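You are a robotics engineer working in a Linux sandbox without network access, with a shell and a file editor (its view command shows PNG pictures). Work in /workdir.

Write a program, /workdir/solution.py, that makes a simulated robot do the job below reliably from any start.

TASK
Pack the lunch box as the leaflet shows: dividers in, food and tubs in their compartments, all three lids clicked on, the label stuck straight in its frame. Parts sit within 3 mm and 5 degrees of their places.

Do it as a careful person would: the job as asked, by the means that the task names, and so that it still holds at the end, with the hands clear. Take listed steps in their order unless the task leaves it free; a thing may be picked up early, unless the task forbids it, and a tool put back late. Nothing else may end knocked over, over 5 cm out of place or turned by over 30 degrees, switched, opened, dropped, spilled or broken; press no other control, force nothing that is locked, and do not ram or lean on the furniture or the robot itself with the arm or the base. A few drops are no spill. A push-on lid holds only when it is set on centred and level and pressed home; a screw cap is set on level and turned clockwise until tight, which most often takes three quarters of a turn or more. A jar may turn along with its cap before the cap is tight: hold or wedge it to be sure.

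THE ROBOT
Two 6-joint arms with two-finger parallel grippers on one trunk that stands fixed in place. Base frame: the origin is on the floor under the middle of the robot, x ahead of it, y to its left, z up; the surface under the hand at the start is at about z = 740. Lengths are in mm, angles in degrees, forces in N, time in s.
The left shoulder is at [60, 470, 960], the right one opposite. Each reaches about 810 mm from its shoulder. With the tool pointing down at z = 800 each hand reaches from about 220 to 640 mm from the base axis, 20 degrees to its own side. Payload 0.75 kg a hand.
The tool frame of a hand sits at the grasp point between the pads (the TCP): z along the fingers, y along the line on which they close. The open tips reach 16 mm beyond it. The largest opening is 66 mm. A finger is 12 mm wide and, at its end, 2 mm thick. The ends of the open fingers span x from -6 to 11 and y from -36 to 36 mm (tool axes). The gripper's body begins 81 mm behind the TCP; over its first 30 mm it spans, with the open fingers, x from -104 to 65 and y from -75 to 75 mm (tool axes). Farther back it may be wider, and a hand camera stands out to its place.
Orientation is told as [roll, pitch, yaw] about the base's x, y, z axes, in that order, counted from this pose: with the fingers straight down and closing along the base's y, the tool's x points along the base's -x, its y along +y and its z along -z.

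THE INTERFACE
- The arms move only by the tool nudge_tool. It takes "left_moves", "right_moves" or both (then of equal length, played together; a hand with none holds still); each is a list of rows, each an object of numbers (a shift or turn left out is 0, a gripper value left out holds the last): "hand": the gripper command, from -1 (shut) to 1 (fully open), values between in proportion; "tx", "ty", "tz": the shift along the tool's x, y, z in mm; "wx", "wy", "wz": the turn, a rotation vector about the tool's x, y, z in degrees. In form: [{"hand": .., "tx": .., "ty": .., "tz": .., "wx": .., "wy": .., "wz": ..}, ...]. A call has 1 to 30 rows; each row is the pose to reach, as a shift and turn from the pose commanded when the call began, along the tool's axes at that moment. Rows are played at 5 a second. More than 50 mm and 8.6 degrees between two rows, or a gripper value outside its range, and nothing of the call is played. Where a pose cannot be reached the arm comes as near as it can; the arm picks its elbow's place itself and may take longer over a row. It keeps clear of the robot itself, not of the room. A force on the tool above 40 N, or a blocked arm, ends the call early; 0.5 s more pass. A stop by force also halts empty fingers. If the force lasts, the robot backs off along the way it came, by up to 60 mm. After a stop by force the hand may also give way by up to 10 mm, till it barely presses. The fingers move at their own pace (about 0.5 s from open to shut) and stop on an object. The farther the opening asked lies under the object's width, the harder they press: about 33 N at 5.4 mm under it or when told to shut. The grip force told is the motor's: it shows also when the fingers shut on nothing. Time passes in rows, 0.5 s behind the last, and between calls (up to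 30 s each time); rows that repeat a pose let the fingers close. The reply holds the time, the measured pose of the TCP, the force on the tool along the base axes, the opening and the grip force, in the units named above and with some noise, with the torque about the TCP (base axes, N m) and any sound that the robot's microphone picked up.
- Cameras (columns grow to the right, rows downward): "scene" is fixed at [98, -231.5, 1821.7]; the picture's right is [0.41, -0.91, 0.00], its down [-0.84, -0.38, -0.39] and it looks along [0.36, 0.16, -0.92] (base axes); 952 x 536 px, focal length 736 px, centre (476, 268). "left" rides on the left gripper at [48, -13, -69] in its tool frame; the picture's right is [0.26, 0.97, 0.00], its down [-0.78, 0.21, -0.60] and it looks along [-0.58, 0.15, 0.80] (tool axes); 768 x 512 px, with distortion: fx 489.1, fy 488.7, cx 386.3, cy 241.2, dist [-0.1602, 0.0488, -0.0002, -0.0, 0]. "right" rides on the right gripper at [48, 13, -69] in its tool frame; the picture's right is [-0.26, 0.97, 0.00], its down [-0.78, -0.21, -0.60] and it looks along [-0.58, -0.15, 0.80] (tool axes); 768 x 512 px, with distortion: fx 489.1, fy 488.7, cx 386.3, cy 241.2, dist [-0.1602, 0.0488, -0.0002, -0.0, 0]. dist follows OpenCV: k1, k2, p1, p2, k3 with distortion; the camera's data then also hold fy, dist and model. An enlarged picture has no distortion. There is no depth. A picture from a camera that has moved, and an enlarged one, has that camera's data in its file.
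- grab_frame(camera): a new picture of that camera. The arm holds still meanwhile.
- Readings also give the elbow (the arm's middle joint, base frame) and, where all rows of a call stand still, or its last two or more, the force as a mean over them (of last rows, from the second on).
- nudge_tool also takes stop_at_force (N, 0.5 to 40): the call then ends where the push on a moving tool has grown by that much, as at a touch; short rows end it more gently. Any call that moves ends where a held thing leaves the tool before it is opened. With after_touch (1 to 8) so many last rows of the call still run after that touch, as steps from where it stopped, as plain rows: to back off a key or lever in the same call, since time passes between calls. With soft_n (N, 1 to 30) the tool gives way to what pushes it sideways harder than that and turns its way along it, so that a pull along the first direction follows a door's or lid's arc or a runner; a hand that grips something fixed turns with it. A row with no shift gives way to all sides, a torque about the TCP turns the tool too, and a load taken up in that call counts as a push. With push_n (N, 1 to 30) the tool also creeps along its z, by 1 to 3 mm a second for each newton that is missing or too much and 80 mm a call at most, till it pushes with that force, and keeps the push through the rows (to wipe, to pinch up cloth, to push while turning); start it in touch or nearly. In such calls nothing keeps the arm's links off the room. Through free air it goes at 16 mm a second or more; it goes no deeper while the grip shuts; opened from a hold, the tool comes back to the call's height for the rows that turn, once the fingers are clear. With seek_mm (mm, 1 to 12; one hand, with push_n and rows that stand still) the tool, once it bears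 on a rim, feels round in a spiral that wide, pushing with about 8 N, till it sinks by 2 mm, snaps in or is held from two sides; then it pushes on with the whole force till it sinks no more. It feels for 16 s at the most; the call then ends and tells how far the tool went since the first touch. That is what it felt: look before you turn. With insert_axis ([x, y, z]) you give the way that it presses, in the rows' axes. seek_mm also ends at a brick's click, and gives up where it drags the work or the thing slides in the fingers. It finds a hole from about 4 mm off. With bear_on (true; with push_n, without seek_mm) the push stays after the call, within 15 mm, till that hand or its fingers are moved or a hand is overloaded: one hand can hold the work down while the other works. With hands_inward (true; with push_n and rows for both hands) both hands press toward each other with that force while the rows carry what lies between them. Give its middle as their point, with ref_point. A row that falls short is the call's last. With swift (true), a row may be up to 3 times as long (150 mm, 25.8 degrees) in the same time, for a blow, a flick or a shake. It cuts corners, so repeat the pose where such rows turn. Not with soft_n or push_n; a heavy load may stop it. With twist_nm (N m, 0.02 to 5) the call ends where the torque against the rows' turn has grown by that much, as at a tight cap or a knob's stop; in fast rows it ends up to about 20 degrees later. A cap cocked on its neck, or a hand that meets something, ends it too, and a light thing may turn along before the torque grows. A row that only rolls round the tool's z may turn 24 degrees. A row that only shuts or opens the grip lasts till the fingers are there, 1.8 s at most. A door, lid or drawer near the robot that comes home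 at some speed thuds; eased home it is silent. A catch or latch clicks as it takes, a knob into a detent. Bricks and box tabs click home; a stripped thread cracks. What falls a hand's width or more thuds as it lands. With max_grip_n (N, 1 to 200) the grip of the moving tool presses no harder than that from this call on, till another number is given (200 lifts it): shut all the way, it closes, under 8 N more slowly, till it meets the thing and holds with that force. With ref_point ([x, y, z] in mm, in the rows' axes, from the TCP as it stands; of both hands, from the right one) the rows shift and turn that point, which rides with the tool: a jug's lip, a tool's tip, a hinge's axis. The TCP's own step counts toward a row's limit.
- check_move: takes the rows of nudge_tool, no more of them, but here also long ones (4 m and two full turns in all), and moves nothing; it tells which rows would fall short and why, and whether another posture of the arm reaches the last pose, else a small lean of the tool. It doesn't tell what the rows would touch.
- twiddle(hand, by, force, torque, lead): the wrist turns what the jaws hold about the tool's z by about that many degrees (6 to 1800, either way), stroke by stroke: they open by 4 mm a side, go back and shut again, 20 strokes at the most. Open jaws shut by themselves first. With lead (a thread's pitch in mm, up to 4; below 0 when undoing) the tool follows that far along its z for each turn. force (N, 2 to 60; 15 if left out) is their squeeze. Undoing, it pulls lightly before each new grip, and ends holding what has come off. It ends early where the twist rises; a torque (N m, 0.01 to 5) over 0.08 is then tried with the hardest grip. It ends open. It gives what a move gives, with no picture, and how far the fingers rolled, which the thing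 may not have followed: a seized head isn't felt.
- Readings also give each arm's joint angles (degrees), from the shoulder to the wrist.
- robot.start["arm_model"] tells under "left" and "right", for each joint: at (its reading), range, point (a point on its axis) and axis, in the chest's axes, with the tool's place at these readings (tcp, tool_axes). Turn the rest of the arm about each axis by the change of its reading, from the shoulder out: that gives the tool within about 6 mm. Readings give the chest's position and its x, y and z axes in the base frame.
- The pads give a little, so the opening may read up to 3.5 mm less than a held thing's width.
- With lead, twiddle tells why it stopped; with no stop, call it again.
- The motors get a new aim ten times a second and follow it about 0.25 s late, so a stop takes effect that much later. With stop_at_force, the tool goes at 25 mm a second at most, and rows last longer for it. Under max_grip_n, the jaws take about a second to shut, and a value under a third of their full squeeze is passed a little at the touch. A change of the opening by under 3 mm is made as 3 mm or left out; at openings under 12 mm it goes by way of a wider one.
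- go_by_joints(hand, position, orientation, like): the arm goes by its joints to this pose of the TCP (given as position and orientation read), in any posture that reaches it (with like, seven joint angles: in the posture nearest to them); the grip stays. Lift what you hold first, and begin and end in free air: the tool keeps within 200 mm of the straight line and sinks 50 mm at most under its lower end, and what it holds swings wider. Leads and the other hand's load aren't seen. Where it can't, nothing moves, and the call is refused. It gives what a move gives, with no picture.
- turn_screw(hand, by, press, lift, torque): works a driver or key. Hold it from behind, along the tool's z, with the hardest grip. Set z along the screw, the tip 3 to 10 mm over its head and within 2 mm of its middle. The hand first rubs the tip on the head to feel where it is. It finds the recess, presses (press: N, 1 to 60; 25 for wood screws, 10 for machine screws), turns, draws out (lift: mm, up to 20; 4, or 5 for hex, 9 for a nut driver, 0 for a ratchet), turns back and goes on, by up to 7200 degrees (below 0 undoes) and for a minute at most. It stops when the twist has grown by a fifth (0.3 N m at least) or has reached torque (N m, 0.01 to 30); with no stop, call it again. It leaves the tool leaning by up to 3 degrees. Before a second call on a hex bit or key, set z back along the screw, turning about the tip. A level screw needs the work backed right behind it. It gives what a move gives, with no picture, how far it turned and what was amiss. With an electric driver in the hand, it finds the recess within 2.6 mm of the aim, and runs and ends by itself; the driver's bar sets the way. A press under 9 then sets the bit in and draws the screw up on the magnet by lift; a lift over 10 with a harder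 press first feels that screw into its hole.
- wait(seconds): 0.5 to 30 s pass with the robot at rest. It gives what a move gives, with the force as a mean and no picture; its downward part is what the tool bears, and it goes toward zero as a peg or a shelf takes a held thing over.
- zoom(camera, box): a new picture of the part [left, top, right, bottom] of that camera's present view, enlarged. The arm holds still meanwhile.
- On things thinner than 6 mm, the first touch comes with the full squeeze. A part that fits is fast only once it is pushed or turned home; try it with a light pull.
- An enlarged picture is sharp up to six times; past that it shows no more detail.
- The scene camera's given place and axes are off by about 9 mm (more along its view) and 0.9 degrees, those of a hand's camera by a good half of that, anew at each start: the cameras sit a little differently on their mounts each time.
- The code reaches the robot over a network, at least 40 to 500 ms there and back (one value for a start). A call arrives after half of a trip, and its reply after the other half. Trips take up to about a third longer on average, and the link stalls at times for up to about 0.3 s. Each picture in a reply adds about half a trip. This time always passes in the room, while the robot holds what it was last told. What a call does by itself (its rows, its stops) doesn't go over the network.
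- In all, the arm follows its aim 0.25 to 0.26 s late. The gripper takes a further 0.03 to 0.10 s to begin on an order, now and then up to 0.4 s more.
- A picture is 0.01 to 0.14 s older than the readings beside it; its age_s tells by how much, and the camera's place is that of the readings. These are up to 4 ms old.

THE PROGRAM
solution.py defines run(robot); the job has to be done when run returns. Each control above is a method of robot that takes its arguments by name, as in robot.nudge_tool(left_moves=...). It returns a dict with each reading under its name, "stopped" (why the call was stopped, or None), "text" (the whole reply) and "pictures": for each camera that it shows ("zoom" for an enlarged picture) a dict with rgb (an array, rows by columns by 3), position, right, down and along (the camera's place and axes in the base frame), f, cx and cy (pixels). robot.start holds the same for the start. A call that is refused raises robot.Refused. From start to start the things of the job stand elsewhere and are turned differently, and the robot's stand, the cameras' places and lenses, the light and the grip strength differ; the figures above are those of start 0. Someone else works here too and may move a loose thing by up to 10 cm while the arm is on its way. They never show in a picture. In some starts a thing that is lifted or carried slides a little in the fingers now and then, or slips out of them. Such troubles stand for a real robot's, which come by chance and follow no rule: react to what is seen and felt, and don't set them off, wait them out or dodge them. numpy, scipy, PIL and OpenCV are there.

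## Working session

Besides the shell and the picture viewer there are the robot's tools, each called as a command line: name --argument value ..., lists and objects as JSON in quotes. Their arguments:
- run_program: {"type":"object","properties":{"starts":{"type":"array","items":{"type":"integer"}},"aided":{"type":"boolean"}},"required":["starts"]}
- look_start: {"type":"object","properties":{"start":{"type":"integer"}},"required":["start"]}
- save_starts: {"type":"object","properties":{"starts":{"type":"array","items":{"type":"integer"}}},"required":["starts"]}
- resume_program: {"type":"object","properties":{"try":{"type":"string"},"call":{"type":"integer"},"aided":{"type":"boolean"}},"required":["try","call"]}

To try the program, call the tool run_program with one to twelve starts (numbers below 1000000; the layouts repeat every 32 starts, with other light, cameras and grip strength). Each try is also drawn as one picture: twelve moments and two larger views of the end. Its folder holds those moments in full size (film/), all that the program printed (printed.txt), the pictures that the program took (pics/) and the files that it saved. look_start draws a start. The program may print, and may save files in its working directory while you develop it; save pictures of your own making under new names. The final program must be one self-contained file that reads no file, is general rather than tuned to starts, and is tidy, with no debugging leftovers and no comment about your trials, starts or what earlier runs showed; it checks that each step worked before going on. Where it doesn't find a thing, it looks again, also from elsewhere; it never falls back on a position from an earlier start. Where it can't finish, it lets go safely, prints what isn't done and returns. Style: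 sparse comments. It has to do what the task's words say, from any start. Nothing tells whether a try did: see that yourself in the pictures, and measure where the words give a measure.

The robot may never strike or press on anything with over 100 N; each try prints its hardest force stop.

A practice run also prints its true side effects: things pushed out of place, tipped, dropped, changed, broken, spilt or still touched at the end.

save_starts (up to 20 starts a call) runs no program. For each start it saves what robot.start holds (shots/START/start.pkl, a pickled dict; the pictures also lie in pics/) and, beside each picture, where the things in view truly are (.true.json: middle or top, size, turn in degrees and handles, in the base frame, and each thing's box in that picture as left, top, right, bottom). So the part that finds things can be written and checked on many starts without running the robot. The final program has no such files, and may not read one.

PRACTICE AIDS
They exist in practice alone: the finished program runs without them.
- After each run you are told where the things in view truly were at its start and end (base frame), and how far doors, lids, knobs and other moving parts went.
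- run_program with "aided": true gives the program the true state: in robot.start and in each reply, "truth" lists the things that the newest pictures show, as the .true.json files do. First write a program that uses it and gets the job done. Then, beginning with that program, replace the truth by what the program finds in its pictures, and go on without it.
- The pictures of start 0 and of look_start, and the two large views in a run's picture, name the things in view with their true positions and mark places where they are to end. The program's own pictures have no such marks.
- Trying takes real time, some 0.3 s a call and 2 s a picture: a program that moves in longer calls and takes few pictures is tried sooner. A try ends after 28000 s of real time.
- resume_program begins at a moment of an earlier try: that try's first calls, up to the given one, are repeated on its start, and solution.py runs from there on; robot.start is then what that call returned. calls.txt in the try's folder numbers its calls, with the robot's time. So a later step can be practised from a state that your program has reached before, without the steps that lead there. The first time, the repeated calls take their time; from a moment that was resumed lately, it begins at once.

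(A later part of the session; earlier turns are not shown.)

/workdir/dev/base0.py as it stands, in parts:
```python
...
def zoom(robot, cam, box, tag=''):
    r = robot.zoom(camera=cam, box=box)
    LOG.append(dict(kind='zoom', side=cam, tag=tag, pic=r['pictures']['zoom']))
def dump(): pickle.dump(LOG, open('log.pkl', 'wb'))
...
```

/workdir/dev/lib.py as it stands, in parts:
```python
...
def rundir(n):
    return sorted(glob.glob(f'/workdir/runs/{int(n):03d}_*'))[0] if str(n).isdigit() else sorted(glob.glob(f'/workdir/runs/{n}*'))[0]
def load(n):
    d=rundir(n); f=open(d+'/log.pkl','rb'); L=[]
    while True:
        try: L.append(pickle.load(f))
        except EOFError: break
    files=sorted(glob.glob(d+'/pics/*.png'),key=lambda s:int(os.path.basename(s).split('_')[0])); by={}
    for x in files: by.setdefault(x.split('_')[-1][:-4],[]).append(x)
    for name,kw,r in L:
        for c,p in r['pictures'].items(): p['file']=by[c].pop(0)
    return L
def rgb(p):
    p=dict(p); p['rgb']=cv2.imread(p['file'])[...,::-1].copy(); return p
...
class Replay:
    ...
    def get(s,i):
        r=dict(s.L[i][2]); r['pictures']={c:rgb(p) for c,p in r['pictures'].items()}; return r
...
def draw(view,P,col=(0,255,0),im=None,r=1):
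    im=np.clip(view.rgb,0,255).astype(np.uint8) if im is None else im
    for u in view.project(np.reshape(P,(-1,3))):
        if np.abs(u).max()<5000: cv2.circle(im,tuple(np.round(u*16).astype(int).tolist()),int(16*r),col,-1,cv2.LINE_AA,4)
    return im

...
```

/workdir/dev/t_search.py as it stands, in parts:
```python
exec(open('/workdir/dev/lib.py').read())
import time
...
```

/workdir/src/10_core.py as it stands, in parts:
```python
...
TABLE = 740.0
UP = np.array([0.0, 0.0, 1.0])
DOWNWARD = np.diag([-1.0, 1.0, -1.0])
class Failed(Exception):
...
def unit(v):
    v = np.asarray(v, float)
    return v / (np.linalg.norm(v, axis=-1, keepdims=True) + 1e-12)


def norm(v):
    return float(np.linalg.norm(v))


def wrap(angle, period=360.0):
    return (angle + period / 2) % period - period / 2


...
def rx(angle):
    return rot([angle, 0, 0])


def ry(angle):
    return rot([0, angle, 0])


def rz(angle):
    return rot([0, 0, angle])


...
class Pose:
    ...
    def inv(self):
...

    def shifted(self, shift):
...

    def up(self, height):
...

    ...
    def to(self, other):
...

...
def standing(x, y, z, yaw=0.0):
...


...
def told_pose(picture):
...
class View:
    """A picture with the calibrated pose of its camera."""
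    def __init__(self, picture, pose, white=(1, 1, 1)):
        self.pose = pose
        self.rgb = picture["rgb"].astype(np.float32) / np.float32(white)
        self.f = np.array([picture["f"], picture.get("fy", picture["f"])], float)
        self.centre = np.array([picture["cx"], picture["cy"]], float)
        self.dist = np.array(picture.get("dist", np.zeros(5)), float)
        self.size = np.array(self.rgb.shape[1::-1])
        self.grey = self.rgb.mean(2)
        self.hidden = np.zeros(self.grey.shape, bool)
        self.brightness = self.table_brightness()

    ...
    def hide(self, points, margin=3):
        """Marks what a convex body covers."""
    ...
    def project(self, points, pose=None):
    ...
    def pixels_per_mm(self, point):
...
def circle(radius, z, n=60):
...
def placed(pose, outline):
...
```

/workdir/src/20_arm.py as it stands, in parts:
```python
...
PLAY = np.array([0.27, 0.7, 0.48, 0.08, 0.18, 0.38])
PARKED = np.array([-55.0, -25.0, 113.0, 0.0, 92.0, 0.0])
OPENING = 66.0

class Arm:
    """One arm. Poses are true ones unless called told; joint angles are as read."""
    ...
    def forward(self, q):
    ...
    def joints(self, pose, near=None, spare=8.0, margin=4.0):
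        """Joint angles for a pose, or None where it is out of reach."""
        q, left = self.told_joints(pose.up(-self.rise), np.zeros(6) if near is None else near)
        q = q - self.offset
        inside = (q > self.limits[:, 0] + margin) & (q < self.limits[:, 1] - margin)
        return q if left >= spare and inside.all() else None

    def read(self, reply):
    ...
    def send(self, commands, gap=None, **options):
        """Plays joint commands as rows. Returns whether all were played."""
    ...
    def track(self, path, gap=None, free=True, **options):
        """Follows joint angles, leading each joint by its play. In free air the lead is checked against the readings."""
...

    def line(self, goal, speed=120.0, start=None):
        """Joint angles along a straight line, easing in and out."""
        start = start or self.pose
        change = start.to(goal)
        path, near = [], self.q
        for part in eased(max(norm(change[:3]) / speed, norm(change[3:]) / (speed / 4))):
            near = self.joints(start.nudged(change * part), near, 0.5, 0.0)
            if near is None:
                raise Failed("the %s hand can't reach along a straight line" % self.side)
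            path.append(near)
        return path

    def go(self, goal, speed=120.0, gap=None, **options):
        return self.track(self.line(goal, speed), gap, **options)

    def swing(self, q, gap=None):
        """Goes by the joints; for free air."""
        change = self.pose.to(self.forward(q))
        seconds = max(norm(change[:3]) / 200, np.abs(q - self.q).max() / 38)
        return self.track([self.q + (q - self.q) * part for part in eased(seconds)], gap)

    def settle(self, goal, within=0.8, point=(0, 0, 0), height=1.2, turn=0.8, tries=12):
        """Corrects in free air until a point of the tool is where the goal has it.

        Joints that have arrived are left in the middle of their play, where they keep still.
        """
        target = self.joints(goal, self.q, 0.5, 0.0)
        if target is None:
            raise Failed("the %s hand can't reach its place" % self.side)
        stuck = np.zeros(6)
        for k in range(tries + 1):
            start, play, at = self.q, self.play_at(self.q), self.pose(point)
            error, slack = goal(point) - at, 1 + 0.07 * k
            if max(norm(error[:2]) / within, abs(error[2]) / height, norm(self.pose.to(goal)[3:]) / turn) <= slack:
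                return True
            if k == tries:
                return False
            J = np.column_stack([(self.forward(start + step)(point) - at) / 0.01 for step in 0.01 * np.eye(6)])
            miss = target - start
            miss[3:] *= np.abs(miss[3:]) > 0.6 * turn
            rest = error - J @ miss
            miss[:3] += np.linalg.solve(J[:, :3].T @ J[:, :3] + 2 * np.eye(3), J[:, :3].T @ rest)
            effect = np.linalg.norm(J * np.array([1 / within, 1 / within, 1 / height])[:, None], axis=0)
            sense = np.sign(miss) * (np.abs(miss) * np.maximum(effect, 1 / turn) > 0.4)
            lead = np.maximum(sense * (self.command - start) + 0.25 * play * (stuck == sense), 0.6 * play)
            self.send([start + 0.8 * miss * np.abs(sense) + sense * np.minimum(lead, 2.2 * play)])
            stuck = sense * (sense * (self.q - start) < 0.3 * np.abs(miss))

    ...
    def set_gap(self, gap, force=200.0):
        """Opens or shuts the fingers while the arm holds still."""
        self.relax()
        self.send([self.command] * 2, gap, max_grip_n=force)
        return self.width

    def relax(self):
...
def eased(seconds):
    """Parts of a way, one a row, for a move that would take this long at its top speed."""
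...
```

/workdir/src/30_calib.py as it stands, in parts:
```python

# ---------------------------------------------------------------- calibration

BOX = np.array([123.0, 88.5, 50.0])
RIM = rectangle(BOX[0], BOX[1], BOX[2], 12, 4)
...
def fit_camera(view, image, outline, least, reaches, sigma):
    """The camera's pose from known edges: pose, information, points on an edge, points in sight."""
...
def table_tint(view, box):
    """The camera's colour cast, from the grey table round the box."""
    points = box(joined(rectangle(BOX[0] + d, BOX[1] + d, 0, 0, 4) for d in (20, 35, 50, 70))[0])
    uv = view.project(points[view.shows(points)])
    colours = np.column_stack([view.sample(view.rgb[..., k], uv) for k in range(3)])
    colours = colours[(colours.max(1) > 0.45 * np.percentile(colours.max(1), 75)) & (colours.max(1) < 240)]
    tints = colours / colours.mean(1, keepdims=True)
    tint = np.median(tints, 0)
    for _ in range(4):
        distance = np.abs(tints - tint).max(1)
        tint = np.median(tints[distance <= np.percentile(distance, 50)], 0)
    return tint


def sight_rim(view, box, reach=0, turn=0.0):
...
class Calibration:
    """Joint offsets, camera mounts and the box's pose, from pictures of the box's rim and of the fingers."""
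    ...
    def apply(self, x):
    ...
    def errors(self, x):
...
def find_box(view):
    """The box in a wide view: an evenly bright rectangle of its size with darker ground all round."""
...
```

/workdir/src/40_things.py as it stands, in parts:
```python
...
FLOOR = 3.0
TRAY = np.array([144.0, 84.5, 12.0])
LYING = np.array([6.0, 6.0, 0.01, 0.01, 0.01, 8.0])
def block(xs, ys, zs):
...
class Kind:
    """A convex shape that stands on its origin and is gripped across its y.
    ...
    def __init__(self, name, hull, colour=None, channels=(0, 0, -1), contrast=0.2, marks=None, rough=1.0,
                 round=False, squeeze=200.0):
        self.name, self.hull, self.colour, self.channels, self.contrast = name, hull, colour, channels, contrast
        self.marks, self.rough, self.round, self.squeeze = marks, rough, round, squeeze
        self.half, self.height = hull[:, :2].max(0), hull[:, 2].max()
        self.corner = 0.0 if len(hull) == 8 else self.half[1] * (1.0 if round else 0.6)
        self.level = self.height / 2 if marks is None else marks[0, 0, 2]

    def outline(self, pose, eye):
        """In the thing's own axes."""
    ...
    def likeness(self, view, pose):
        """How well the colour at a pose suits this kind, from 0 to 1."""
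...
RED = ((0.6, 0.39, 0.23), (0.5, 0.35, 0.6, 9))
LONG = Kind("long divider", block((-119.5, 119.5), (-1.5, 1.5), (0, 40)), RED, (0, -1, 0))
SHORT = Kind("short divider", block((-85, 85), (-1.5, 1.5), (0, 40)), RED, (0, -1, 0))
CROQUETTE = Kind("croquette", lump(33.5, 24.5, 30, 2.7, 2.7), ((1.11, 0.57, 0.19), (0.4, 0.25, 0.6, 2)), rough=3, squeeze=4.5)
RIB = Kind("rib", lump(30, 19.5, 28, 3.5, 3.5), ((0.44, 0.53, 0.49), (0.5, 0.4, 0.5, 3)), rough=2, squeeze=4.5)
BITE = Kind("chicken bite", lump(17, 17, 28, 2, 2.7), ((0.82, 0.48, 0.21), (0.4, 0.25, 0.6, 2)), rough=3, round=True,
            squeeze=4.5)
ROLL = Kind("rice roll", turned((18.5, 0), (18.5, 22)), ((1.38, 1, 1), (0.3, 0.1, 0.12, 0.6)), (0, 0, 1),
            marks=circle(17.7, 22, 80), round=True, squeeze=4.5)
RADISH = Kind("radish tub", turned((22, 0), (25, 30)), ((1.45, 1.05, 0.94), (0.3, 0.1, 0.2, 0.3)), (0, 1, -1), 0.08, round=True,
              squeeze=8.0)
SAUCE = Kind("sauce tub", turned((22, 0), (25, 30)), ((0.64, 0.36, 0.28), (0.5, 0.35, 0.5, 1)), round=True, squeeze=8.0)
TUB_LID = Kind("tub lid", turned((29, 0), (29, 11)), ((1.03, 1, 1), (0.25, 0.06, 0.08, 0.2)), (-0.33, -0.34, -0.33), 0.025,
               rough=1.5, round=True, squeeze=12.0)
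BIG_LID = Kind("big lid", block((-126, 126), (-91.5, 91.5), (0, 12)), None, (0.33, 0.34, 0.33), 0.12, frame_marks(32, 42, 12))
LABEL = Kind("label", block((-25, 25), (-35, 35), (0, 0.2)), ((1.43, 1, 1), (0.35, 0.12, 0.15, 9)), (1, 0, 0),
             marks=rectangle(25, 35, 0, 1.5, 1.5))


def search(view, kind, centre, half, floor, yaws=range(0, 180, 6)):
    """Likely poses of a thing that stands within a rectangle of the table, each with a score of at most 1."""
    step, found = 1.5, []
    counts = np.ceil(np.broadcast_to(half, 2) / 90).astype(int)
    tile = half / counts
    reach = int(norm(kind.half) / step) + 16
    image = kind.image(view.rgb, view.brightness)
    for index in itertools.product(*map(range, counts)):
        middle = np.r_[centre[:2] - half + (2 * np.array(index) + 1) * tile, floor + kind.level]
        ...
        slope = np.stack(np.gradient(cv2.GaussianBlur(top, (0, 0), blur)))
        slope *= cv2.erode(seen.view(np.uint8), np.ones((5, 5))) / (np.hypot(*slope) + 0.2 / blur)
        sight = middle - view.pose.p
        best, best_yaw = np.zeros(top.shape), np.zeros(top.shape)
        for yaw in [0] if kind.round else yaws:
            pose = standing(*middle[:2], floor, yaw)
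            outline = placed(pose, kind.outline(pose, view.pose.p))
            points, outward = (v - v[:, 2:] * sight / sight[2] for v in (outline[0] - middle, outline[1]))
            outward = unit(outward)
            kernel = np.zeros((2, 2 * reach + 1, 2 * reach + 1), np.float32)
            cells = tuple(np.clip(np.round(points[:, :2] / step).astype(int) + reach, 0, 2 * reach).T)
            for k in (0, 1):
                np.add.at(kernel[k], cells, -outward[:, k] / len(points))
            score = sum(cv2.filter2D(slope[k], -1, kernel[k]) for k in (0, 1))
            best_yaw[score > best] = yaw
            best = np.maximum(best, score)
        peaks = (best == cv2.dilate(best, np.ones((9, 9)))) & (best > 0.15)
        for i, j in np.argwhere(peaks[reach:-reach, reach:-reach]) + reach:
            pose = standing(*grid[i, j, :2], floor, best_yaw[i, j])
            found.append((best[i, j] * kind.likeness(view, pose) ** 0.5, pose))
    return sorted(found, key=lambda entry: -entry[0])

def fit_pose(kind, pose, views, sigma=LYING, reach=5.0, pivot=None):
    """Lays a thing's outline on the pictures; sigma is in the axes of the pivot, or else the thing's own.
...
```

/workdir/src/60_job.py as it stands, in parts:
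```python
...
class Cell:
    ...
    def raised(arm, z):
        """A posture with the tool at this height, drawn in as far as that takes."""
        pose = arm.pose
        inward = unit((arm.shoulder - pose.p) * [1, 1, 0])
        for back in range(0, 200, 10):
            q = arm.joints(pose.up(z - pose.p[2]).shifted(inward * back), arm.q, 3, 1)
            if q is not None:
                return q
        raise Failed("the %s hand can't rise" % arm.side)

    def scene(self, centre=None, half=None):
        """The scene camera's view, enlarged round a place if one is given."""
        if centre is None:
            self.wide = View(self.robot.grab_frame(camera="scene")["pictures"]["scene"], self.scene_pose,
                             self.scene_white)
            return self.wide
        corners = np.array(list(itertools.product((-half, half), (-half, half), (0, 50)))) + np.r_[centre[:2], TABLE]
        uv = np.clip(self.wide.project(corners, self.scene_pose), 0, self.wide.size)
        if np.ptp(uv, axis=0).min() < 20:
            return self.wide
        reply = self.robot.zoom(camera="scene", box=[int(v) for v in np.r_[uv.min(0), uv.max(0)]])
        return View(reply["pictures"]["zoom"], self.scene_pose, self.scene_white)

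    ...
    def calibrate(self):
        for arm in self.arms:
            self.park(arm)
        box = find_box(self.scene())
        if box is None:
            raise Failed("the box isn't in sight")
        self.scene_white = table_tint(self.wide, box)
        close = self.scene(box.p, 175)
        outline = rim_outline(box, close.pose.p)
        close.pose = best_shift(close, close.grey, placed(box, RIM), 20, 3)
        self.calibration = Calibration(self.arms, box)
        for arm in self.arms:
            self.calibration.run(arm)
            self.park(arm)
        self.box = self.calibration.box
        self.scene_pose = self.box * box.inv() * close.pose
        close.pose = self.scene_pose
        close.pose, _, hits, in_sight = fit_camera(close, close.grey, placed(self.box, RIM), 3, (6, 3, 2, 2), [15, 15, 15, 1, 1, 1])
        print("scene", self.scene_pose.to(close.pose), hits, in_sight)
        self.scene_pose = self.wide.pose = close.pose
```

```bash
cd /workdir; python3 - <<'E'
p='/workdir/src/40_things.py'; s=open(p).read()
s=s.replace("""                np.add.at(kernel[k], cells, -outward[:, k] / len(points))
""","""                np.add.at(kernel[k], cells, -outward[:, k] * weight)
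""")
s=s.replace("""            outward = unit(outward)
            kernel""","""            outward = unit(outward)
            ends = np.abs(outward @ pose.R[:, 0]) > np.abs(outward @ pose.R[:, 1]) * 0.3
            weight = 0.5 / len(ends) + 0.5 * ends / max(1, ends.sum()) if kind in (LONG, SHORT) else 1 / len(ends)
            kernel""")
s=s.replace("(0.3, 0.1, 0.12, 0.6)","(0.3, 0.1, 0.12, 1.5)")
s=s.replace("""                 round=False, squeeze=200.0):""","""                 round=False, squeeze=200.0, hold=14.0):""")
s=s.replace("""        self.marks, self.rough, self.round, self.squeeze = marks, rough, round, squeeze
""","""        self.marks, self.rough, self.round, self.squeeze, self.hold = marks, rough, round, squeeze, hold
""")
s=s.replace("RED, (0, -1, 0))","RED, (0, -1, 0), hold=28)")
s=s.replace("marks=circle(17.7, 22, 80), round=True, squeeze=4.5)","marks=circle(17.7, 22, 80), round=True, squeeze=4.5, hold=15)")
s=s.replace("squeeze=8.0)","squeeze=8.0, hold=22)").replace("squeeze=12.0)","squeeze=12.0, hold=8)")
s=s.replace("""def search(view""","""LUNCH_BOX = Kind("box", block((-123, 123), (-88.5, 88.5), (0, 50)), None, (0.33, 0.34, 0.33), 0.08, RIM)


class Thing:
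    \"\"\"Its place is in the box's axes; so is its seat, once it lies in the box.\"\"\"

    def __init__(self, kind, x=0.0, y=0.0, z=FLOOR, yaw=0.0):
        self.kind, self.place = kind, standing(x, y, z, yaw)
        self.box = self.seat = None
        self.done = False

    @property
    def pose(self):
        return self.box.pose * self.seat if self.box else self.seat

    def put(self, pose, box=None):
        self.box, self.seat = box, box.pose.inv() * pose if box else pose


def search(view""")
s=s.replace("hull=\n\n\nLUNCH_BOX","X").replace("1.5, 1.5))\n\n\nLUNCH_BOX","1.5, 1.5))\nLUNCH_BOX")
open(p,'w').write(s)
p='/workdir/src/20_arm.py'; s=open(p).read()
s=s.replace("PARKED = np.array([-55.0, -25.0, 113.0, 0.0, 92.0, 0.0])\n","READY = np.array([-15.0, -25.0, 113.0, 0.0, 92.0, 0.0])\nASIDE = READY - [40, 0, 0, 0, 0, 0]\n")
s=s.replace("""        self.relax()
        self.send([self.command] * 2, gap, max_grip_n=force)
        return self.width
""","""        self.relax()
        self.send([self.command], gap, max_grip_n=force)
        return self.width
""")
s=s.replace("""    def line(self, goal, speed=120.0, start=None):
        \"\"\"Joint angles along a straight line, easing in and out.\"\"\"
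        start = start or self.pose
        change = start.to(goal)
        path, near = [], self.q
""","""    def line(self, goal, speed=120.0, near=None):
        \"\"\"Joint angles along a straight line, from here or from the posture near, easing in and out.\"\"\"
        path, near = [], self.q if near is None else near
        start = self.forward(near)
        change = start.to(goal)
""")
s=s.replace("""    def go(self, goal, speed=120.0, gap=None, **options):
        return self.track(self.line(goal, speed), gap, **options)
""","""    def go(self, *goals, speed=120.0, gap=None, **options):
        path = []
        for goal in goals:
            path += self.line(goal, speed, path[-1] if path else None)
        return self.track(path, gap, **options)
""")
s=s.replace("""    def swing(self, q, gap=None):
        \"\"\"Goes by the joints; for free air.\"\"\"
        change = self.pose.to(self.forward(q))
        seconds = max(norm(change[:3]) / 200, np.abs(q - self.q).max() / 38)
        return self.track([self.q + (q - self.q) * part for part in eased(seconds)], gap)
""","""    def arc(self, start, end, lift=0.0):
        \"\"\"Joint angles along a way by the joints, on which the shoulder lifts by some degrees.\"\"\"
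        seconds = max(norm(self.forward(start).p - self.forward(end).p) / 200, np.abs(end - start).max() / 38, lift / 8)
        hump = lift * np.array([0, -1, 0, 0, 1, 0])
        return [start + (end - start) * part + hump * np.sin(np.pi * min(part, 1)) ** 0.6 for part in eased(seconds)]

    def swing(self, q, gap=None):
        return self.track(self.arc(self.q, q), gap)
""")
open(p,'w').write(s)
E
cat > src/50_plan.py <<'E'


# ---------------------------------------------------------------- room and grasps

PAD = np.array([3.0, 0.0, 11.0])
HAND_BODY = [((-32, 28), (-75, 75), (-105, -81)), ((-45, 40), (-45, 45), (-215, -105)), ((38, 62), (-25, 25), (-84, -60)),
             ((-104, -45), (-24, 24), (-135, -97))]


def finger(gap, side, depths):
    return np.vstack([block(np.linspace(-1.45 - 0.35 * t, 8.47 + 0.2 * t, 4),
                            side * (gap / 2 + np.array([0.094 * t, 1.5 + 0.44 * min(t, 58)])), [16 - t]) for t in depths])


def hand_points(gap):
    """Points on the hand's surface, in tool axes."""
    depths = np.r_[0:48:3, 48:98:7]
    body = [block(*(np.linspace(a, b, int((b - a) / 25) + 2) for a, b in part)) for part in HAND_BODY]
    return np.vstack([finger(gap, 1, depths), finger(gap, -1, depths)] + body)


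def arm_parts(arm):
    """The arm as convex bodies."""
    tool, q = arm.pose, arm.q + arm.offset
    elbow = arm.shoulder + arm.upper * (rz(arm.sense * q[0]) @ ry(q[1] + arm.crook))[:, 2]
    cube = block(*[(-38, 38)] * 3)
    return ([tool(finger(arm.width, side, np.arange(0, 98, 4))) for side in (1, -1)]
            + [tool(block(*part)) for part in HAND_BODY]
            + [np.vstack([elbow + cube, end + cube]) for end in (arm.shoulder, tool([0, 0, -arm.hand]))])


class Solid:
    """A block with rounded upright edges that stands on the origin of its pose."""

    def __init__(self, pose, a, b, height, corner=0.0):
        self.pose, self.half, self.corner = pose * Pose([0, 0, height / 2]), np.array([a, b, height / 2]), corner

    def distance(self, points):
        d = np.abs((points - self.pose.p) @ self.pose.R) - self.half + [self.corner, self.corner, 0]
        out = np.maximum(d, 0)
        flat = np.hypot(out[..., 0], out[..., 1]) + np.minimum(d[..., :2].max(-1), 0) - self.corner
        return np.hypot(np.maximum(flat, 0), out[..., 2]) + np.minimum(np.maximum(flat, d[..., 2]), 0)

    def corners(self):
        return self.pose(block(*[(-h, h) for h in self.half]))


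def walls(pose, a, b, height, thickness):
    return ([Solid(pose * Pose([s * (a - thickness / 2), 0, 0]), thickness / 2, b, height) for s in (1, -1)]
            + [Solid(pose * Pose([0, s * (b - thickness / 2), 0]), a, thickness / 2, height) for s in (1, -1)])


def clearance(poses, points, solids, most=30.0):
    """For each pose, how near its points come to any of the solids."""
    cloud = np.array([pose(points) for pose in poses])
    least = np.full(len(poses), most)
    for solid in solids:
        extent = np.abs(solid.pose.R) @ solid.half + most
        low = cloud[..., 2].min(0) < solid.pose.p[2] + extent[2]
        if low.any():
            near = (np.abs(cloud[:, low, :2] - solid.pose.p[:2]) < extent[:2]).all(-1).any(1)
            least[near] = np.minimum(least[near], solid.distance(cloud[near][:, low]).min(1))
    return least


def grasps(kind):
    """Tool poses in the thing's axes, each as (cost, on taking it, once it hangs in the fingers)."""
    spots, rolls, pitches = [(0, 0, 0)], [0], range(-40, 41, 10)
    if kind in (LONG, SHORT):
        spots = [(abs(x) / 25, x, 0) for x in ((0, -40, 40) if kind is LONG else (-24, 24))]
        rolls, pitches = [0, -4, 4, -8, 8, -13, 13, -18, 18, -24, 24], range(-30, 31, 10)
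    elif kind is BIG_LID:
        spots, pitches = [(0, x, 90) for x in (-80, 80)], range(-30, 31, 10)
    options = []
    for (cost, x, yaw), pitch, roll in itertools.product(spots, pitches, rolls):
        taking, hanging = (standing(x, 0, kind.hold + abs(angle) / 5, yaw) * Pose(R=rx(angle) @ ry(pitch) @ DOWNWARD)
                           * Pose(-PAD) for angle in (roll, 0))
        options.append((cost + (pitch / 15) ** 2 + abs(pitch) / 20 + abs(roll), taking, hanging))
    return options


def turns(kind, pose):
    return [pose * Pose(R=rz(angle)) for angle in range(0, 360, 15 if kind.round else 180)]


def reach_cost(arm, tool, rise):
    """What speaks against a posture, and its joint angles; None where the tool can't be there and rise from it."""
    span = max(norm(tool.up(z)([0, 0, -arm.hand]) - arm.shoulder) for z in (0, rise))
    spare = arm.upper + arm.fore - span
    q = arm.joints(tool, None, 4, 8) if spare > 6 else None
    if q is None or q[4] < 15:
        return None
    return max(0, 30 - spare) ** 2 / 150 + (q[5] / 140) ** 4 + (q[3] / 60) ** 2, q


def stances(arm, poses, grasp, points, solids, soft):
    """The poses of a thing at which this grasp is possible, as (cost, pose, joint angles)."""
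    options = [(pose, reach_cost(arm, pose * grasp, TABLE + 65 - pose.p[2])) for pose in poses]
    options = [(pose, *found) for pose, found in options if found]
    if not options:
        return []
    tools = [pose * grasp for pose, _, _ in options]
    room, far = clearance(tools, points, solids, 8.0), clearance(tools, points, soft, 15.0)
    return [(cost + 0.5 * max(0, 5 - r) ** 2 + (15 - f) / 10, pose, q)
            for (pose, cost, q), r, f in zip(options, room, far) if r > -1.5]


class Plan:
    """One arm takes a thing at start and sets it down at end; both are poses of the thing."""

    def __init__(self, cost, arm, taking, hanging, start, end, gap):
        self.cost, self.arm, self.taking, self.hanging = cost, arm, taking, hanging
        self.start, self.end, self.gap = start, end, gap


def grip_width(kind):
    return 14.0 if kind is BIG_LID else 2 * kind.half[1]


def best_plan(arms, kind, start, end, solids, soft, margin):
    gap = min(OPENING, grip_width(kind) + 2 * margin)
    wide, narrow = hand_points(gap), hand_points(min(OPENING, grip_width(kind) + 4))
    best = None
    for arm, (cost, taking, hanging) in itertools.product(arms, sorted(grasps(kind), key=lambda entry: entry[0])):
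        if best and cost > best.cost:
            continue
        ends = stances(arm, turns(kind, end), hanging, narrow, solids, soft)
        starts = ends and stances(arm, turns(kind, start), taking, wide, solids, soft)
        lean = 180 - hanging.tilt
        for (a, first, p), (b, last, q) in itertools.product(starts, ends):
            total = cost + a + b + abs(p[5] - q[5]) / 120 * (1 + lean / 8)
            if not best or total < best.cost:
                best = Plan(total, arm, taking, hanging, first, last, gap)
    return best
E
cat > src/60_cell.py <<'E'


# ---------------------------------------------------------------- seeing and moving

# Where to look first: the middle and half size of a part of the table, counted from the box.
ZONES = [((235, 0), (115, 250), (LONG, SHORT)), ((-40, 365), (150, 195), (CROQUETTE, RIB, BITE, ROLL)),
         ((195, 210), (225, 135), (SAUCE, RADISH, TUB_LID)), ((215, 445), (205, 125), (SAUCE, RADISH, TUB_LID)),
         ((85, -295), (200, 120), (LABEL, BIG_LID))]
FLOORS = {LONG: 6.0, SHORT: 6.0, CROQUETTE: 4.0, RIB: 4.0, BITE: 4.0, ROLL: 4.0, LABEL: 75.5}


class Cell:
    """The robot with its calibrated cameras, and what it knows of the things."""

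    def __init__(self, robot, things):
        self.robot, self.things = robot, things
        self.right, self.left = self.arms = [Arm(robot, "right"), Arm(robot, "left")]
        self.scene_pose = told_pose(robot.start["pictures"]["scene"])
        self.scene_white = np.ones(3)
        self.wide = self.home = self.tray = None
        self.box = Thing(LUNCH_BOX)
        self.fixtures, self.leaflet = [], []

    def of_kind(self, *kinds):
        return [thing for thing in self.things if thing.kind in kinds]

    def solids(self, *without):
        solids = list(self.fixtures)
        if self.box.pose:
            solids += walls(self.box.pose, *BOX, 3)
        if self.tray:
            solids += walls(self.tray, *TRAY, 5)
        return solids + [Solid(thing.pose, *thing.kind.half, thing.kind.height, thing.kind.corner)
                         for thing in self.things if thing.pose and thing not in without]

    def route(self, arm, start, end, held=None):
        """A way by the joints that keeps clear of everything; held is a thing and its pose in tool axes."""
        points = hand_points(max(arm.gap, arm.width))
        if held:
            points = np.vstack([points, held[1](surface(held[0].kind))])
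        solids = self.solids(held and held[0]) + [Solid(standing(0, 0, 0), 2000, 2000, TABLE)]
        needed = clearance([arm.forward(start), arm.forward(end)], points, solids, 22.0).min() - 2
        for lift in (0, 1.5, 3, 5, 8, 12, 18, 26):
            path = arm.arc(start, end, lift)
            if clearance([arm.forward(q) for q in path], points, solids).min() >= needed:
                break
        return path

    def risen(self, arm, z):
        """The way up to a height, drawn in as far as that takes."""
        pose = arm.pose
        if pose.p[2] > z - 3:
            return [arm.q]
        inward = unit((arm.shoulder - pose.p) * [1, 1, 0])
        for back in range(0, 200, 3):
            goal = pose.up(z - pose.p[2]).shifted(inward * back)
            if arm.joints(goal, arm.q, 2, 1) is not None:
                return arm.line(goal, 100)
        raise Failed("the %s hand can't rise" % arm.side)

    def travel(self, arm, goal, rise=0.0, held=None, gap=None):
        """Rises to a height, then goes to a pose or posture. Returns whether it got there."""
        path = self.risen(arm, rise)
        q = arm.joints(goal, None, 1, 1) if isinstance(goal, Pose) else goal
        if q is None:
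            raise Failed("the %s hand can't reach its place" % arm.side)
        return arm.track(path + self.route(arm, path[-1], q, held), gap)

    def park(self, arm, posture=READY):
        for _ in range(3):
            if np.abs(arm.q - posture).max() < 4:
                return
            self.travel(arm, posture, TABLE + 95)

    def masked(self, view, own=None):
        for arm in self.arms:
            for part in arm_parts(arm)[:2 if arm is own else None]:
                view.hide(part, 5 if own else 2 * view.pixels_per_mm(part[0]))
        return view

    def scene(self, centre=None, half=None):
        """The scene camera's view, enlarged round a place if one is given."""
        if centre is not None:
            a, b = np.broadcast_to(half, 2)
            uv = self.wide.project(block((-a, a), (-b, b), (0, 60)) + np.r_[centre[:2], TABLE], self.scene_pose)
            uv = np.clip(uv, 0, self.wide.size)
            if np.ptp(uv, axis=0).min() > 20:
                reply = self.robot.zoom(camera="scene", box=[int(v) for v in np.r_[uv.min(0), uv.max(0)]])
                view = View(reply["pictures"]["zoom"], self.scene_pose, self.scene_white)
                return self.masked(view)
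        self.wide = View(self.robot.grab_frame(camera="scene")["pictures"]["scene"], self.scene_pose, self.scene_white)
        return self.masked(self.wide)

    def glance(self, arm):
        picture = arm.picture()
        return self.masked(View(picture, arm.pose * arm.mount, arm.white), arm)

    def calibrate(self):
        for arm in self.arms:
            self.park(arm, ASIDE)
        for _ in range(3):
            box = find_box(self.scene())
            if box is None:
                continue
            self.scene_white = table_tint(View({"rgb": self.wide.rgb * self.scene_white, "f": self.wide.f[0], "cx": self.wide.centre[0], "cy": self.wide.centre[1]}, self.scene_pose), box)
            box = self.fit_box(self.scene(box.p, 175), box, 10)
            if box is None:
                continue
            calibration, agreed = Calibration(self.arms, box), True
            self.box.put(box)
            for arm in self.arms:
                agreed = calibration.run(arm) and agreed
                self.park(arm, ASIDE)
            dbg("calibration", calibration.x, np.linalg.norm(calibration.errors(calibration.x), axis=1), calibration.apply(calibration.x), [a.play for a in self.arms])
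            close = self.scene(box.p, 175)
            again = self.fit_box(close, box, 3)
            if agreed and again and np.abs(box.to(again) * [1, 1, 0, 0, 0, 2]).max() < 1:
                self.box.put(calibration.box)
                self.home = calibration.box.p
                close.pose = calibration.box * again.inv() * close.pose
                self.scene_pose = fit_camera(close, close.grey, placed(calibration.box, RIM), 3, (3, 2, 2), [9, 9, 14, 0.7, 0.7, 0.7])[0]
                return
        raise Failed("the cameras couldn't be calibrated on the box")

    @staticmethod
    def fit_box(view, guess, reach):
        pose, fitting, visible = fit_pose(LUNCH_BOX, guess, [view], LYING * [2, 2, 1, 1, 1, 1], reach)
        dbg("   box", guess.to(pose), "%.2f %.2f" % (fitting, visible))
        return pose if fitting > 0.6 and visible > 0.3 else None

    def floor_at(self, kind, p):
        for pose, half, floor in ((self.box.pose, BOX, FLOOR), (self.tray, TRAY, 4.0)):
            if pose and (np.abs(pose.inv()(p))[:2] < half[:2]).all():
                return TABLE + floor
        return TABLE + (FLOORS.get(kind, 0.0) if kind in (LONG, SHORT, LABEL) or not self.tray else 0.0)

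    def taken(self, kind, pose, by=None):
        """Whether another thing is known to stand there."""
        for thing in self.things:
            if thing.pose and thing is not by and thing.kind is not LABEL:
                if Solid(thing.pose, *thing.kind.half, 100).distance(pose.p + 20 * UP) < max(10, kind.half[1] / 3):
                    return True
        return False

    def sightings(self, view, kind, centre, half):
        """Poses of things of this kind that stand up to a close fit, best first."""
        floor = TABLE + FLOORS.get(kind, 0.0)
        yaws = range(0, 180, 2 if kind in (LONG, SHORT) else 4 if kind in (LABEL, BIG_LID) else 10)
        for score, pose in search(view, kind, centre, half, floor, yaws)[:8]:
            if score > 0.2 and not self.taken(kind, pose):
                pose, fitting, visible = fit_pose(kind, pose, [view], reach=3.0)
                dbg("   seen", kind.name, pose.p, "%.1f score %.2f fit %.2f vis %.2f like %.2f" % (pose.yaw, score, fitting, visible, kind.likeness(view, pose)))
                if fitting > 0.5:
                    yield pose

    def survey(self):
        for shift, half, kinds in ZONES:
            centre, half = self.home[:2] + shift, np.array(half, float)
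            view = self.scene(centre, half + 25)
            for kind in kinds:
                wanted = [thing for thing in self.of_kind(kind) if not thing.pose]
                if wanted:
                    for thing, pose in zip(wanted, self.sightings(view, kind, centre, half)):
                        thing.put(pose)
        self.furnish()

    def furnish(self):
        """Places the tray, the rack, the leaflet and the dispenser by the things that they hold."""
        food = [thing.pose.p[:2] for thing in self.of_kind(CROQUETTE, RIB, BITE, ROLL) if thing.pose]
        if len(food) > 4:
            centre, size, angle = cv2.minAreaRect(np.float32(food))
            self.tray = standing(*centre, TABLE, angle + 90 * (size[0] < size[1]))
        dividers = [thing.pose for thing in self.of_kind(LONG, SHORT) if thing.pose]
        if dividers:
            middle = np.mean([pose.p for pose in dividers], 0)
            self.fixtures.append(Solid(standing(*middle[:2], TABLE, dividers[0].yaw), 72, 50, 17))
            back = max(pose.p[0] for pose in dividers) + 60
            self.leaflet = [Solid(Pose([back, middle[1], TABLE], ry(15)) * Pose([50, 0, 0]), 50, 270, 320)]
        label = self.of_kind(LABEL)[0]
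        if label.pose:
            if label.pose.R[0, 1] < 0:
                label.put(label.pose * Pose(R=rz(180)))
            self.fixtures.append(Solid(label.pose * Pose([0, 53, TABLE - label.pose.p[2]]), 59, 55, 75))


def surface(kind):
    """Points on a thing's surface."""
    if len(kind.hull) > 8:
        return kind.hull[::2]
    return block(*(np.linspace(-h, h, int(h / 8) + 2) for h in kind.half), (0, kind.height))
E
rm src/60_job.py
cat > src/70_job.py <<'E'


# ---------------------------------------------------------------- the job

def leaflet():
    """The things in the order of packing. X runs along the box to the right, Y to the back."""
    return [Thing(LONG), Thing(SHORT, -40, yaw=90), Thing(SHORT, 40, yaw=90),
            Thing(CROQUETTE, -80, 43), Thing(RIB, 0, 43),
            Thing(BITE, 61, 61.5), Thing(BITE, 100, 61.5), Thing(BITE, 80.5, 25),
            Thing(ROLL, -80, -63), Thing(ROLL, -80, -23),
            Thing(RADISH, 0, -43), Thing(SAUCE, 80, -43),
            Thing(TUB_LID, 0, -43, 24), Thing(TUB_LID, 80, -43, 24),
            Thing(BIG_LID, z=40), Thing(LABEL, z=52)]
E
cat > dev/wrap.py <<'E'


import pickle as _pickle, sys as _sys, traceback as _tb, time as _time, io as _io, base64 as _b64, zlib as _zlib
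np.set_printoptions(precision=2, suppress=True, linewidth=220)
_R = [None]
def dbg(*a):
    print('[%d]' % getattr(_R[0], 'n', 0), *a)
def truth_of(word, near=None):
    ts = [t for t in (getattr(_R[0], 'truth', None) or []) if word in t['name']]
    if near is not None: ts = sorted(ts, key=lambda t: norm(np.array(t['centre'][:2]) - near[:2]))[:1]
    return [(t['centre'], t['yaw'], t['tilt']) for t in ts]
class _P(_pickle.Pickler):
    def persistent_id(s, o):
        if o is _R[0]: return 'robot'
        if isinstance(o, (type, Kind)):
            for k, v in list(globals().items()):
                if v is o and not k.startswith('_'): return 'g:' + k
        if isinstance(o, np.ndarray) and o.size > 20000: return 'z:' + repr(o.shape)
        if isinstance(o, dict) and 'pictures' in o: return 'reply'
class _U(_pickle.Unpickler):
    def persistent_load(s, i):
        return _R[0] if i == 'robot' else _R[0].start if i == 'reply' else globals()[i[2:]] if i[0] == 'g' else np.zeros(eval(i[2:]), np.uint8)
def checkpoint(state):
    with open('cp_%d.pkl' % _R[0].n, 'wb') as f: _P(f).dump(state)
    print('== checkpoint', _R[0].n, 't', getattr(_R[0], 't', 0))
def restored():
    s = globals().get('_STATE')
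    if s: _R[0].n = _CALL
    return s and _U(_io.BytesIO(_zlib.decompress(_b64.b64decode(s)))).load()
class _Log:
    def __init__(s, robot):
        s._r = robot; s.start = robot.start; s.Refused = robot.Refused; s.n = 0; s.truth = robot.start.get('truth'); s.t = 0
        s._f = open('log.pkl', 'wb'); s._put('start', {}, robot.start)
    def _put(s, name, kw, r):
        r = dict(r); r['pictures'] = {c: {k: v for k, v in p.items() if k != 'rgb'} for c, p in r.get('pictures', {}).items()}
        _pickle.dump((name, kw, r), s._f); s._f.flush()
    def __getattr__(s, name):
        def call(**kw):
            r = getattr(s._r, name)(**kw); s._put(name, kw, r); s.n += 1; s.t = r.get('time_s', s.t)
            if r.get('pictures') and 'truth' in r: s.truth = r['truth']
            if r.get('stopped') or 'sound' in r['text'] or 'out of reach' in r['text']:
                print('   <call %d t=%s>' % (s.n, r.get('time_s')), r.get('stopped'), [l for l in r['text'].split('\n') if 'sound' in l or 'out of reach' in l])
            return r
        return call
_glance, _scene = Cell.glance, Cell.scene
def _keep(v):
    with open('views.pkl', 'ab') as f: _pickle.dump((_R[0].n, v.pose.p, v.pose.R, np.packbits(v.hidden), v.white), f)
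    return v
Cell.glance = lambda s, *a: _keep(_glance(s, *a))
Cell.scene = lambda s, *a: _keep(_scene(s, *a))
_run = run
def run(robot):
    out = _sys.stdout; _sys.stdout = open('dev.txt', 'w', buffering=1); t0 = _time.time()
    try:
        _R[0] = _Log(robot); _run(_R[0])
    except Exception:
        _tb.print_exc(file=_sys.stdout); print(_tb.format_exc()[-300:], file=out)
    finally:
        print('real %.0f s, cpu %.0f s, sim %s' % (_time.time() - t0, _time.process_time(), _R[0].t)); _sys.stdout = out
E
cat > dev/build.sh <<'E'
#!/bin/bash
# build.sh final | build.sh [-r RUN CALL] [extra dev files]
cd /workdir
if [ "$1" = final ]; then cat src/*.py | grep -v -E '^\s*(dbg|checkpoint)\(' > solution.py
else
  cat src/*.py > solution.py
  if [ "$1" = -r ]; then
    python3 -c "
import glob,base64,zlib
f=glob.glob('runs/%03d_*/cp_$3.pkl'%int('$2'))[0]
print('\n_CALL=$3\n_STATE=%r'%base64.b64encode(zlib.compress(open(f,'rb').read())).decode())" >> solution.py || exit 1
    shift 3
  fi
  cat "$@" dev/wrap.py >> solution.py
fi
python3 -m py_compile solution.py
E
python3 - <<'E'
p='/workdir/src/10_core.py'; s=open(p).read()
s=s.replace("""        self.pose = pose
        self.rgb""","""        self.pose, self.white = pose, np.array(white, float)
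        self.rgb""")
open(p,'w').write(s)
p='/workdir/src/30_calib.py'; s=open(p).read()
s=s.replace("""    return tint

""","""    return tint * view.white / np.mean(tint * view.white)

""")
open(p,'w').write(s)
p='/workdir/src/60_cell.py'; s=open(p).read()
s=s.replace("""table_tint(View({"rgb": self.wide.rgb * self.scene_white, "f": self.wide.f[0], "cx": self.wide.centre[0], "cy": self.wide.centre[1]}, self.scene_pose), box)""","table_tint(self.wide, box)")
open(p,'w').write(s)
p='/workdir/dev/lib.py'; s=open(p).read()
s+='''
def dbg(*a): print(*a)
def checkpoint(s): pass
def truth_of(*a): return ''
def pic(n,call):
    f=glob.glob(rundir(n)+'/pics/%03d_*.png'%call)[0]; p=json.load(open(f[:-3]+'json')) if os.path.exists(f[:-3]+'json') else {}
    return f
def views(n):
    L=load(n); f=open(rundir(n)+'/views.pkl','rb'); out={}; src=open(rundir(n)+'/solution.py').read()
    first=int(src.split('\\n_CALL=')[1].split()[0]) if '\\n_CALL=' in src else 0
    class Lazy(dict):
        def __getitem__(s,k):
            c,p,R,h,w=dict.__getitem__(s,k); r=L[c-first][2]; v=View(rgb(list(r['pictures'].values())[0]),Pose(p,R),w)
            v.hidden=np.unpackbits(h)[:v.hidden.size].reshape(v.hidden.shape).astype(bool); v.truth=r.get('truth'); v.name=list(r['pictures'])[0]+str(L[c-first][1].get('camera')); return v
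    out=Lazy()
    while True:
        try: e=pickle.load(f); out[e[0]]=e
        except EOFError: return out
def state(n,call,robot=None):
    class U(pickle.Unpickler):
        def persistent_load(s,i): return robot if i in('robot','reply') else globals()[i[2:]] if i[0]=='g' else np.zeros(eval(i[2:]),np.uint8)
    return U(open(rundir(n)+'/cp_%d.pkl'%call,'rb')).load()
def overlay(v,items=(),dim=True):
    im=np.clip(v.rgb,0,255).astype(np.uint8)
    if dim: im[cv2.morphologyEx(v.hidden.view(np.uint8),cv2.MORPH_GRADIENT,np.ones((2,2)))>0]=(0,120,255)
    for k,P in items: draw(v,P(k.outline(P,v.pose.p)[0]),im=im,r=0.8)
    return im
'''
open(p,'w').write(s)
E
cat > dev/x_look.py <<'E'


def run(robot):
    c = Cell(robot, leaflet()); c.calibrate(); dbg('box', c.box.pose.p, c.box.pose.yaw, truth_of('cream lunch'))
    c.survey()
    T = robot.start['truth']
    for t in c.things:
        if t.pose:
            near = min(T, key=lambda u: norm(np.array(u['centre'][:2]) - t.pose.p[:2]))
            dbg(t.kind.name, '|', near['name'], t.pose.p[:2] - near['centre'][:2], round(wrap(t.pose.yaw - near['yaw'], 180), 1))
        else: dbg(t.kind.name, 'MISSING')
    for a in c.arms: c.park(a)
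    checkpoint(c)
E
dev/build.sh dev/x_look.py && echo ok
```

```text
ok
```

run_program --starts '[2,25,13]' --aided true

```text
start 2: the program ran to its end; ended at 175 s after 65 calls; force stops 0; side effects: none; picture: runs/012_start2/film.png
truly, at the start (base frame, mm): cream lunch box middle [348.0, -179.0, 765.0], turned -86.0 degrees; long divider middle [564.0, -134.0, 766.0], turned -89.0 degrees; short divider middle [494.0, -136.0, 766.0], turned -89.0 degrees; short divider middle [529.0, -135.0, 766.0], turned -89.0 degrees; small croquette middle [323.0, 278.0, 759.0], turned -85.0 degrees; glazed rib middle [332.0, 178.0, 758.0], turned -85.0 degrees; rice roll slice middle [340.0, 83.0, 755.0], turned -85.0 degrees; rice roll slice middle [264.0, 77.0, 755.0], turned -85.0 degrees; chicken bite middle [245.0, 276.0, 758.0], turned -85.0 degrees; chicken bite middle [251.0, 209.0, 758.0], turned -85.0 degrees; chicken bite middle [256.0, 142.0, 758.0], turned -85.0 degrees; radish tub middle [486.0, 236.0, 755.0], turned 91.0 degrees; sauce tub middle [589.0, 236.0, 755.0], turned -17.0 degrees; lunch box label middle [482.0, -386.0, 815.0], turned -101.0 degrees; round tub lid middle [452.0, 28.0, 745.0], turned -165.0 degrees; round tub lid middle [547.0, 131.0, 745.0], turned 150.0 degrees
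truly, at the end (base frame, mm): cream lunch box middle [348.0, -179.0, 765.0], turned -86.0 degrees; long divider middle [564.0, -134.0, 766.0], turned -89.0 degrees; short divider middle [494.0, -136.0, 766.0], turned -89.0 degrees; short divider middle [529.0, -135.0, 766.0], turned -89.0 degrees; small croquette middle [323.0, 278.0, 759.0], turned -85.0 degrees; glazed rib middle [332.0, 178.0, 758.0], turned -85.0 degrees; rice roll slice middle [340.0, 83.0, 755.0], turned -85.0 degrees; rice roll slice middle [264.0, 77.0, 755.0], turned -85.0 degrees; chicken bite middle [245.0, 276.0, 758.0], turned -85.0 degrees; chicken bite middle [251.0, 209.0, 758.0], turned -85.0 degrees; chicken bite middle [256.0, 142.0, 758.0], turned -85.0 degrees; radish tub middle [486.0, 236.0, 755.0], turned 91.0 degrees; sauce tub middle [589.0, 236.0, 755.0], turned -17.0 degrees; lunch box label middle [482.0, -386.0, 815.0], turned -101.0 degrees; round tub lid middle [452.0, 28.0, 745.0], turned -165.0 degrees; round tub lid middle [547.0, 131.0, 745.0], turned 150.0 degrees

start 25: the program ran to its end; ended at 170 s after 66 calls; force stops 0; side effects: none; picture: runs/012_start25/film.png
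truly, at the start (base frame, mm): cream lunch box middle [363.0, -167.0, 765.0], turned -86.0 degrees; long divider middle [605.0, -147.0, 766.0], turned -90.0 degrees; short divider middle [535.0, -147.0, 766.0], turned -90.0 degrees; short divider middle [570.0, -147.0, 766.0], turned -90.0 degrees; small croquette middle [344.0, 322.0, 759.0], turned -86.0 degrees; glazed rib middle [351.0, 223.0, 758.0], turned -86.0 degrees; rice roll slice middle [357.0, 128.0, 755.0], turned -86.0 degrees; rice roll slice middle [281.0, 123.0, 755.0], turned -86.0 degrees; chicken bite middle [266.0, 322.0, 758.0], turned -86.0 degrees; chicken bite middle [270.0, 255.0, 758.0], turned -86.0 degrees; chicken bite middle [275.0, 188.0, 758.0], turned -86.0 degrees; radish tub middle [512.0, 168.0, 755.0], turned 120.0 degrees; sauce tub middle [526.0, 297.0, 755.0], turned -53.0 degrees; lunch box label middle [493.0, -463.0, 815.0], turned -56.0 degrees; round tub lid middle [527.0, 24.0, 745.0], turned -175.0 degrees; round tub lid middle [655.0, 223.0, 745.0], turned 94.0 degrees
truly, at the end (base frame, mm): cream lunch box middle [363.0, -167.0, 765.0], turned -86.0 degrees; long divider middle [605.0, -147.0, 766.0], turned -90.0 degrees; short divider middle [535.0, -147.0, 766.0], turned -90.0 degrees; short divider middle [570.0, -147.0, 766.0], turned -90.0 degrees; small croquette middle [344.0, 322.0, 759.0], turned -86.0 degrees; glazed rib middle [351.0, 223.0, 758.0], turned -86.0 degrees; rice roll slice middle [357.0, 128.0, 755.0], turned -86.0 degrees; rice roll slice middle [281.0, 123.0, 755.0], turned -86.0 degrees; chicken bite middle [266.0, 322.0, 758.0], turned -86.0 degrees; chicken bite middle [270.0, 255.0, 758.0], turned -86.0 degrees; chicken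 bite middle [275.0, 188.0, 758.0], turned -86.0 degrees; radish tub middle [512.0, 168.0, 755.0], turned 120.0 degrees; sauce tub middle [526.0, 297.0, 755.0], turned -53.0 degrees; lunch box label middle [493.0, -463.0, 815.0], turned -56.0 degrees; round tub lid middle [527.0, 24.0, 745.0], turned -175.0 degrees; round tub lid middle [655.0, 223.0, 745.0], turned 94.0 degrees

start 13: the program ran to its end; ended at 15 s after 8 calls; force stops 0; side effects: none; picture: runs/012_start13/film.png
truly, at the start (base frame, mm): cream lunch box middle [301.0, -120.0, 765.0], turned -101.0 degrees; long divider middle [571.0, -221.0, 766.0], turned -101.0 degrees; short divider middle [502.0, -207.0, 766.0], turned -101.0 degrees; short divider middle [536.0, -214.0, 766.0], turned -101.0 degrees; small croquette middle [306.0, 319.0, 759.0], turned -83.0 degrees; glazed rib middle [318.0, 220.0, 758.0], turned -83.0 degrees; rice roll slice middle [329.0, 126.0, 755.0], turned -83.0 degrees; rice roll slice middle [254.0, 117.0, 755.0], turned -83.0 degrees; chicken bite middle [228.0, 314.0, 758.0], turned -83.0 degrees; chicken bite middle [236.0, 248.0, 758.0], turned -83.0 degrees; chicken bite middle [244.0, 181.0, 758.0], turned -83.0 degrees; radish tub middle [540.0, 58.0, 755.0], turned -78.0 degrees; sauce tub middle [656.0, 165.0, 755.0], turned 135.0 degrees; lunch box label middle [529.0, -416.0, 815.0], turned -112.0 degrees; round tub lid middle [443.0, 373.0, 745.0], turned 81.0 degrees; round tub lid middle [494.0, 222.0, 745.0], turned -2.0 degrees
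truly, at the end (base frame, mm): cream lunch box middle [301.0, -120.0, 765.0], turned -101.0 degrees; long divider middle [571.0, -221.0, 766.0], turned -101.0 degrees; short divider middle [502.0, -207.0, 766.0], turned -101.0 degrees; short divider middle [536.0, -214.0, 766.0], turned -101.0 degrees; small croquette middle [306.0, 319.0, 759.0], turned -83.0 degrees; glazed rib middle [318.0, 220.0, 758.0], turned -83.0 degrees; rice roll slice middle [329.0, 126.0, 755.0], turned -83.0 degrees; rice roll slice middle [254.0, 117.0, 755.0], turned -83.0 degrees; chicken bite middle [228.0, 314.0, 758.0], turned -83.0 degrees; chicken bite middle [236.0, 248.0, 758.0], turned -83.0 degrees; chicken bite middle [244.0, 181.0, 758.0], turned -83.0 degrees; radish tub middle [540.0, 58.0, 755.0], turned -78.0 degrees; sauce tub middle [656.0, 165.0, 755.0], turned 135.0 degrees; lunch box label middle [529.0, -416.0, 815.0], turned -112.0 degrees; round tub lid middle [443.0, 373.0, 745.0], turned 81.0 degrees; round tub lid middle [494.0, 222.0, 745.0], turned -2.0 degrees
librate(); dbg('box', c.box.pose.p, c.box.pose.yaw, truth_of('cream lunch'))
                                ~~~~~~~~~~~^^
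  File "solution.py", line 1146, in calibrate
    raise Failed("the cameras couldn't be calibrated on the box")
<run_path>.Failed: the cameras couldn't be calibrated on the box
```

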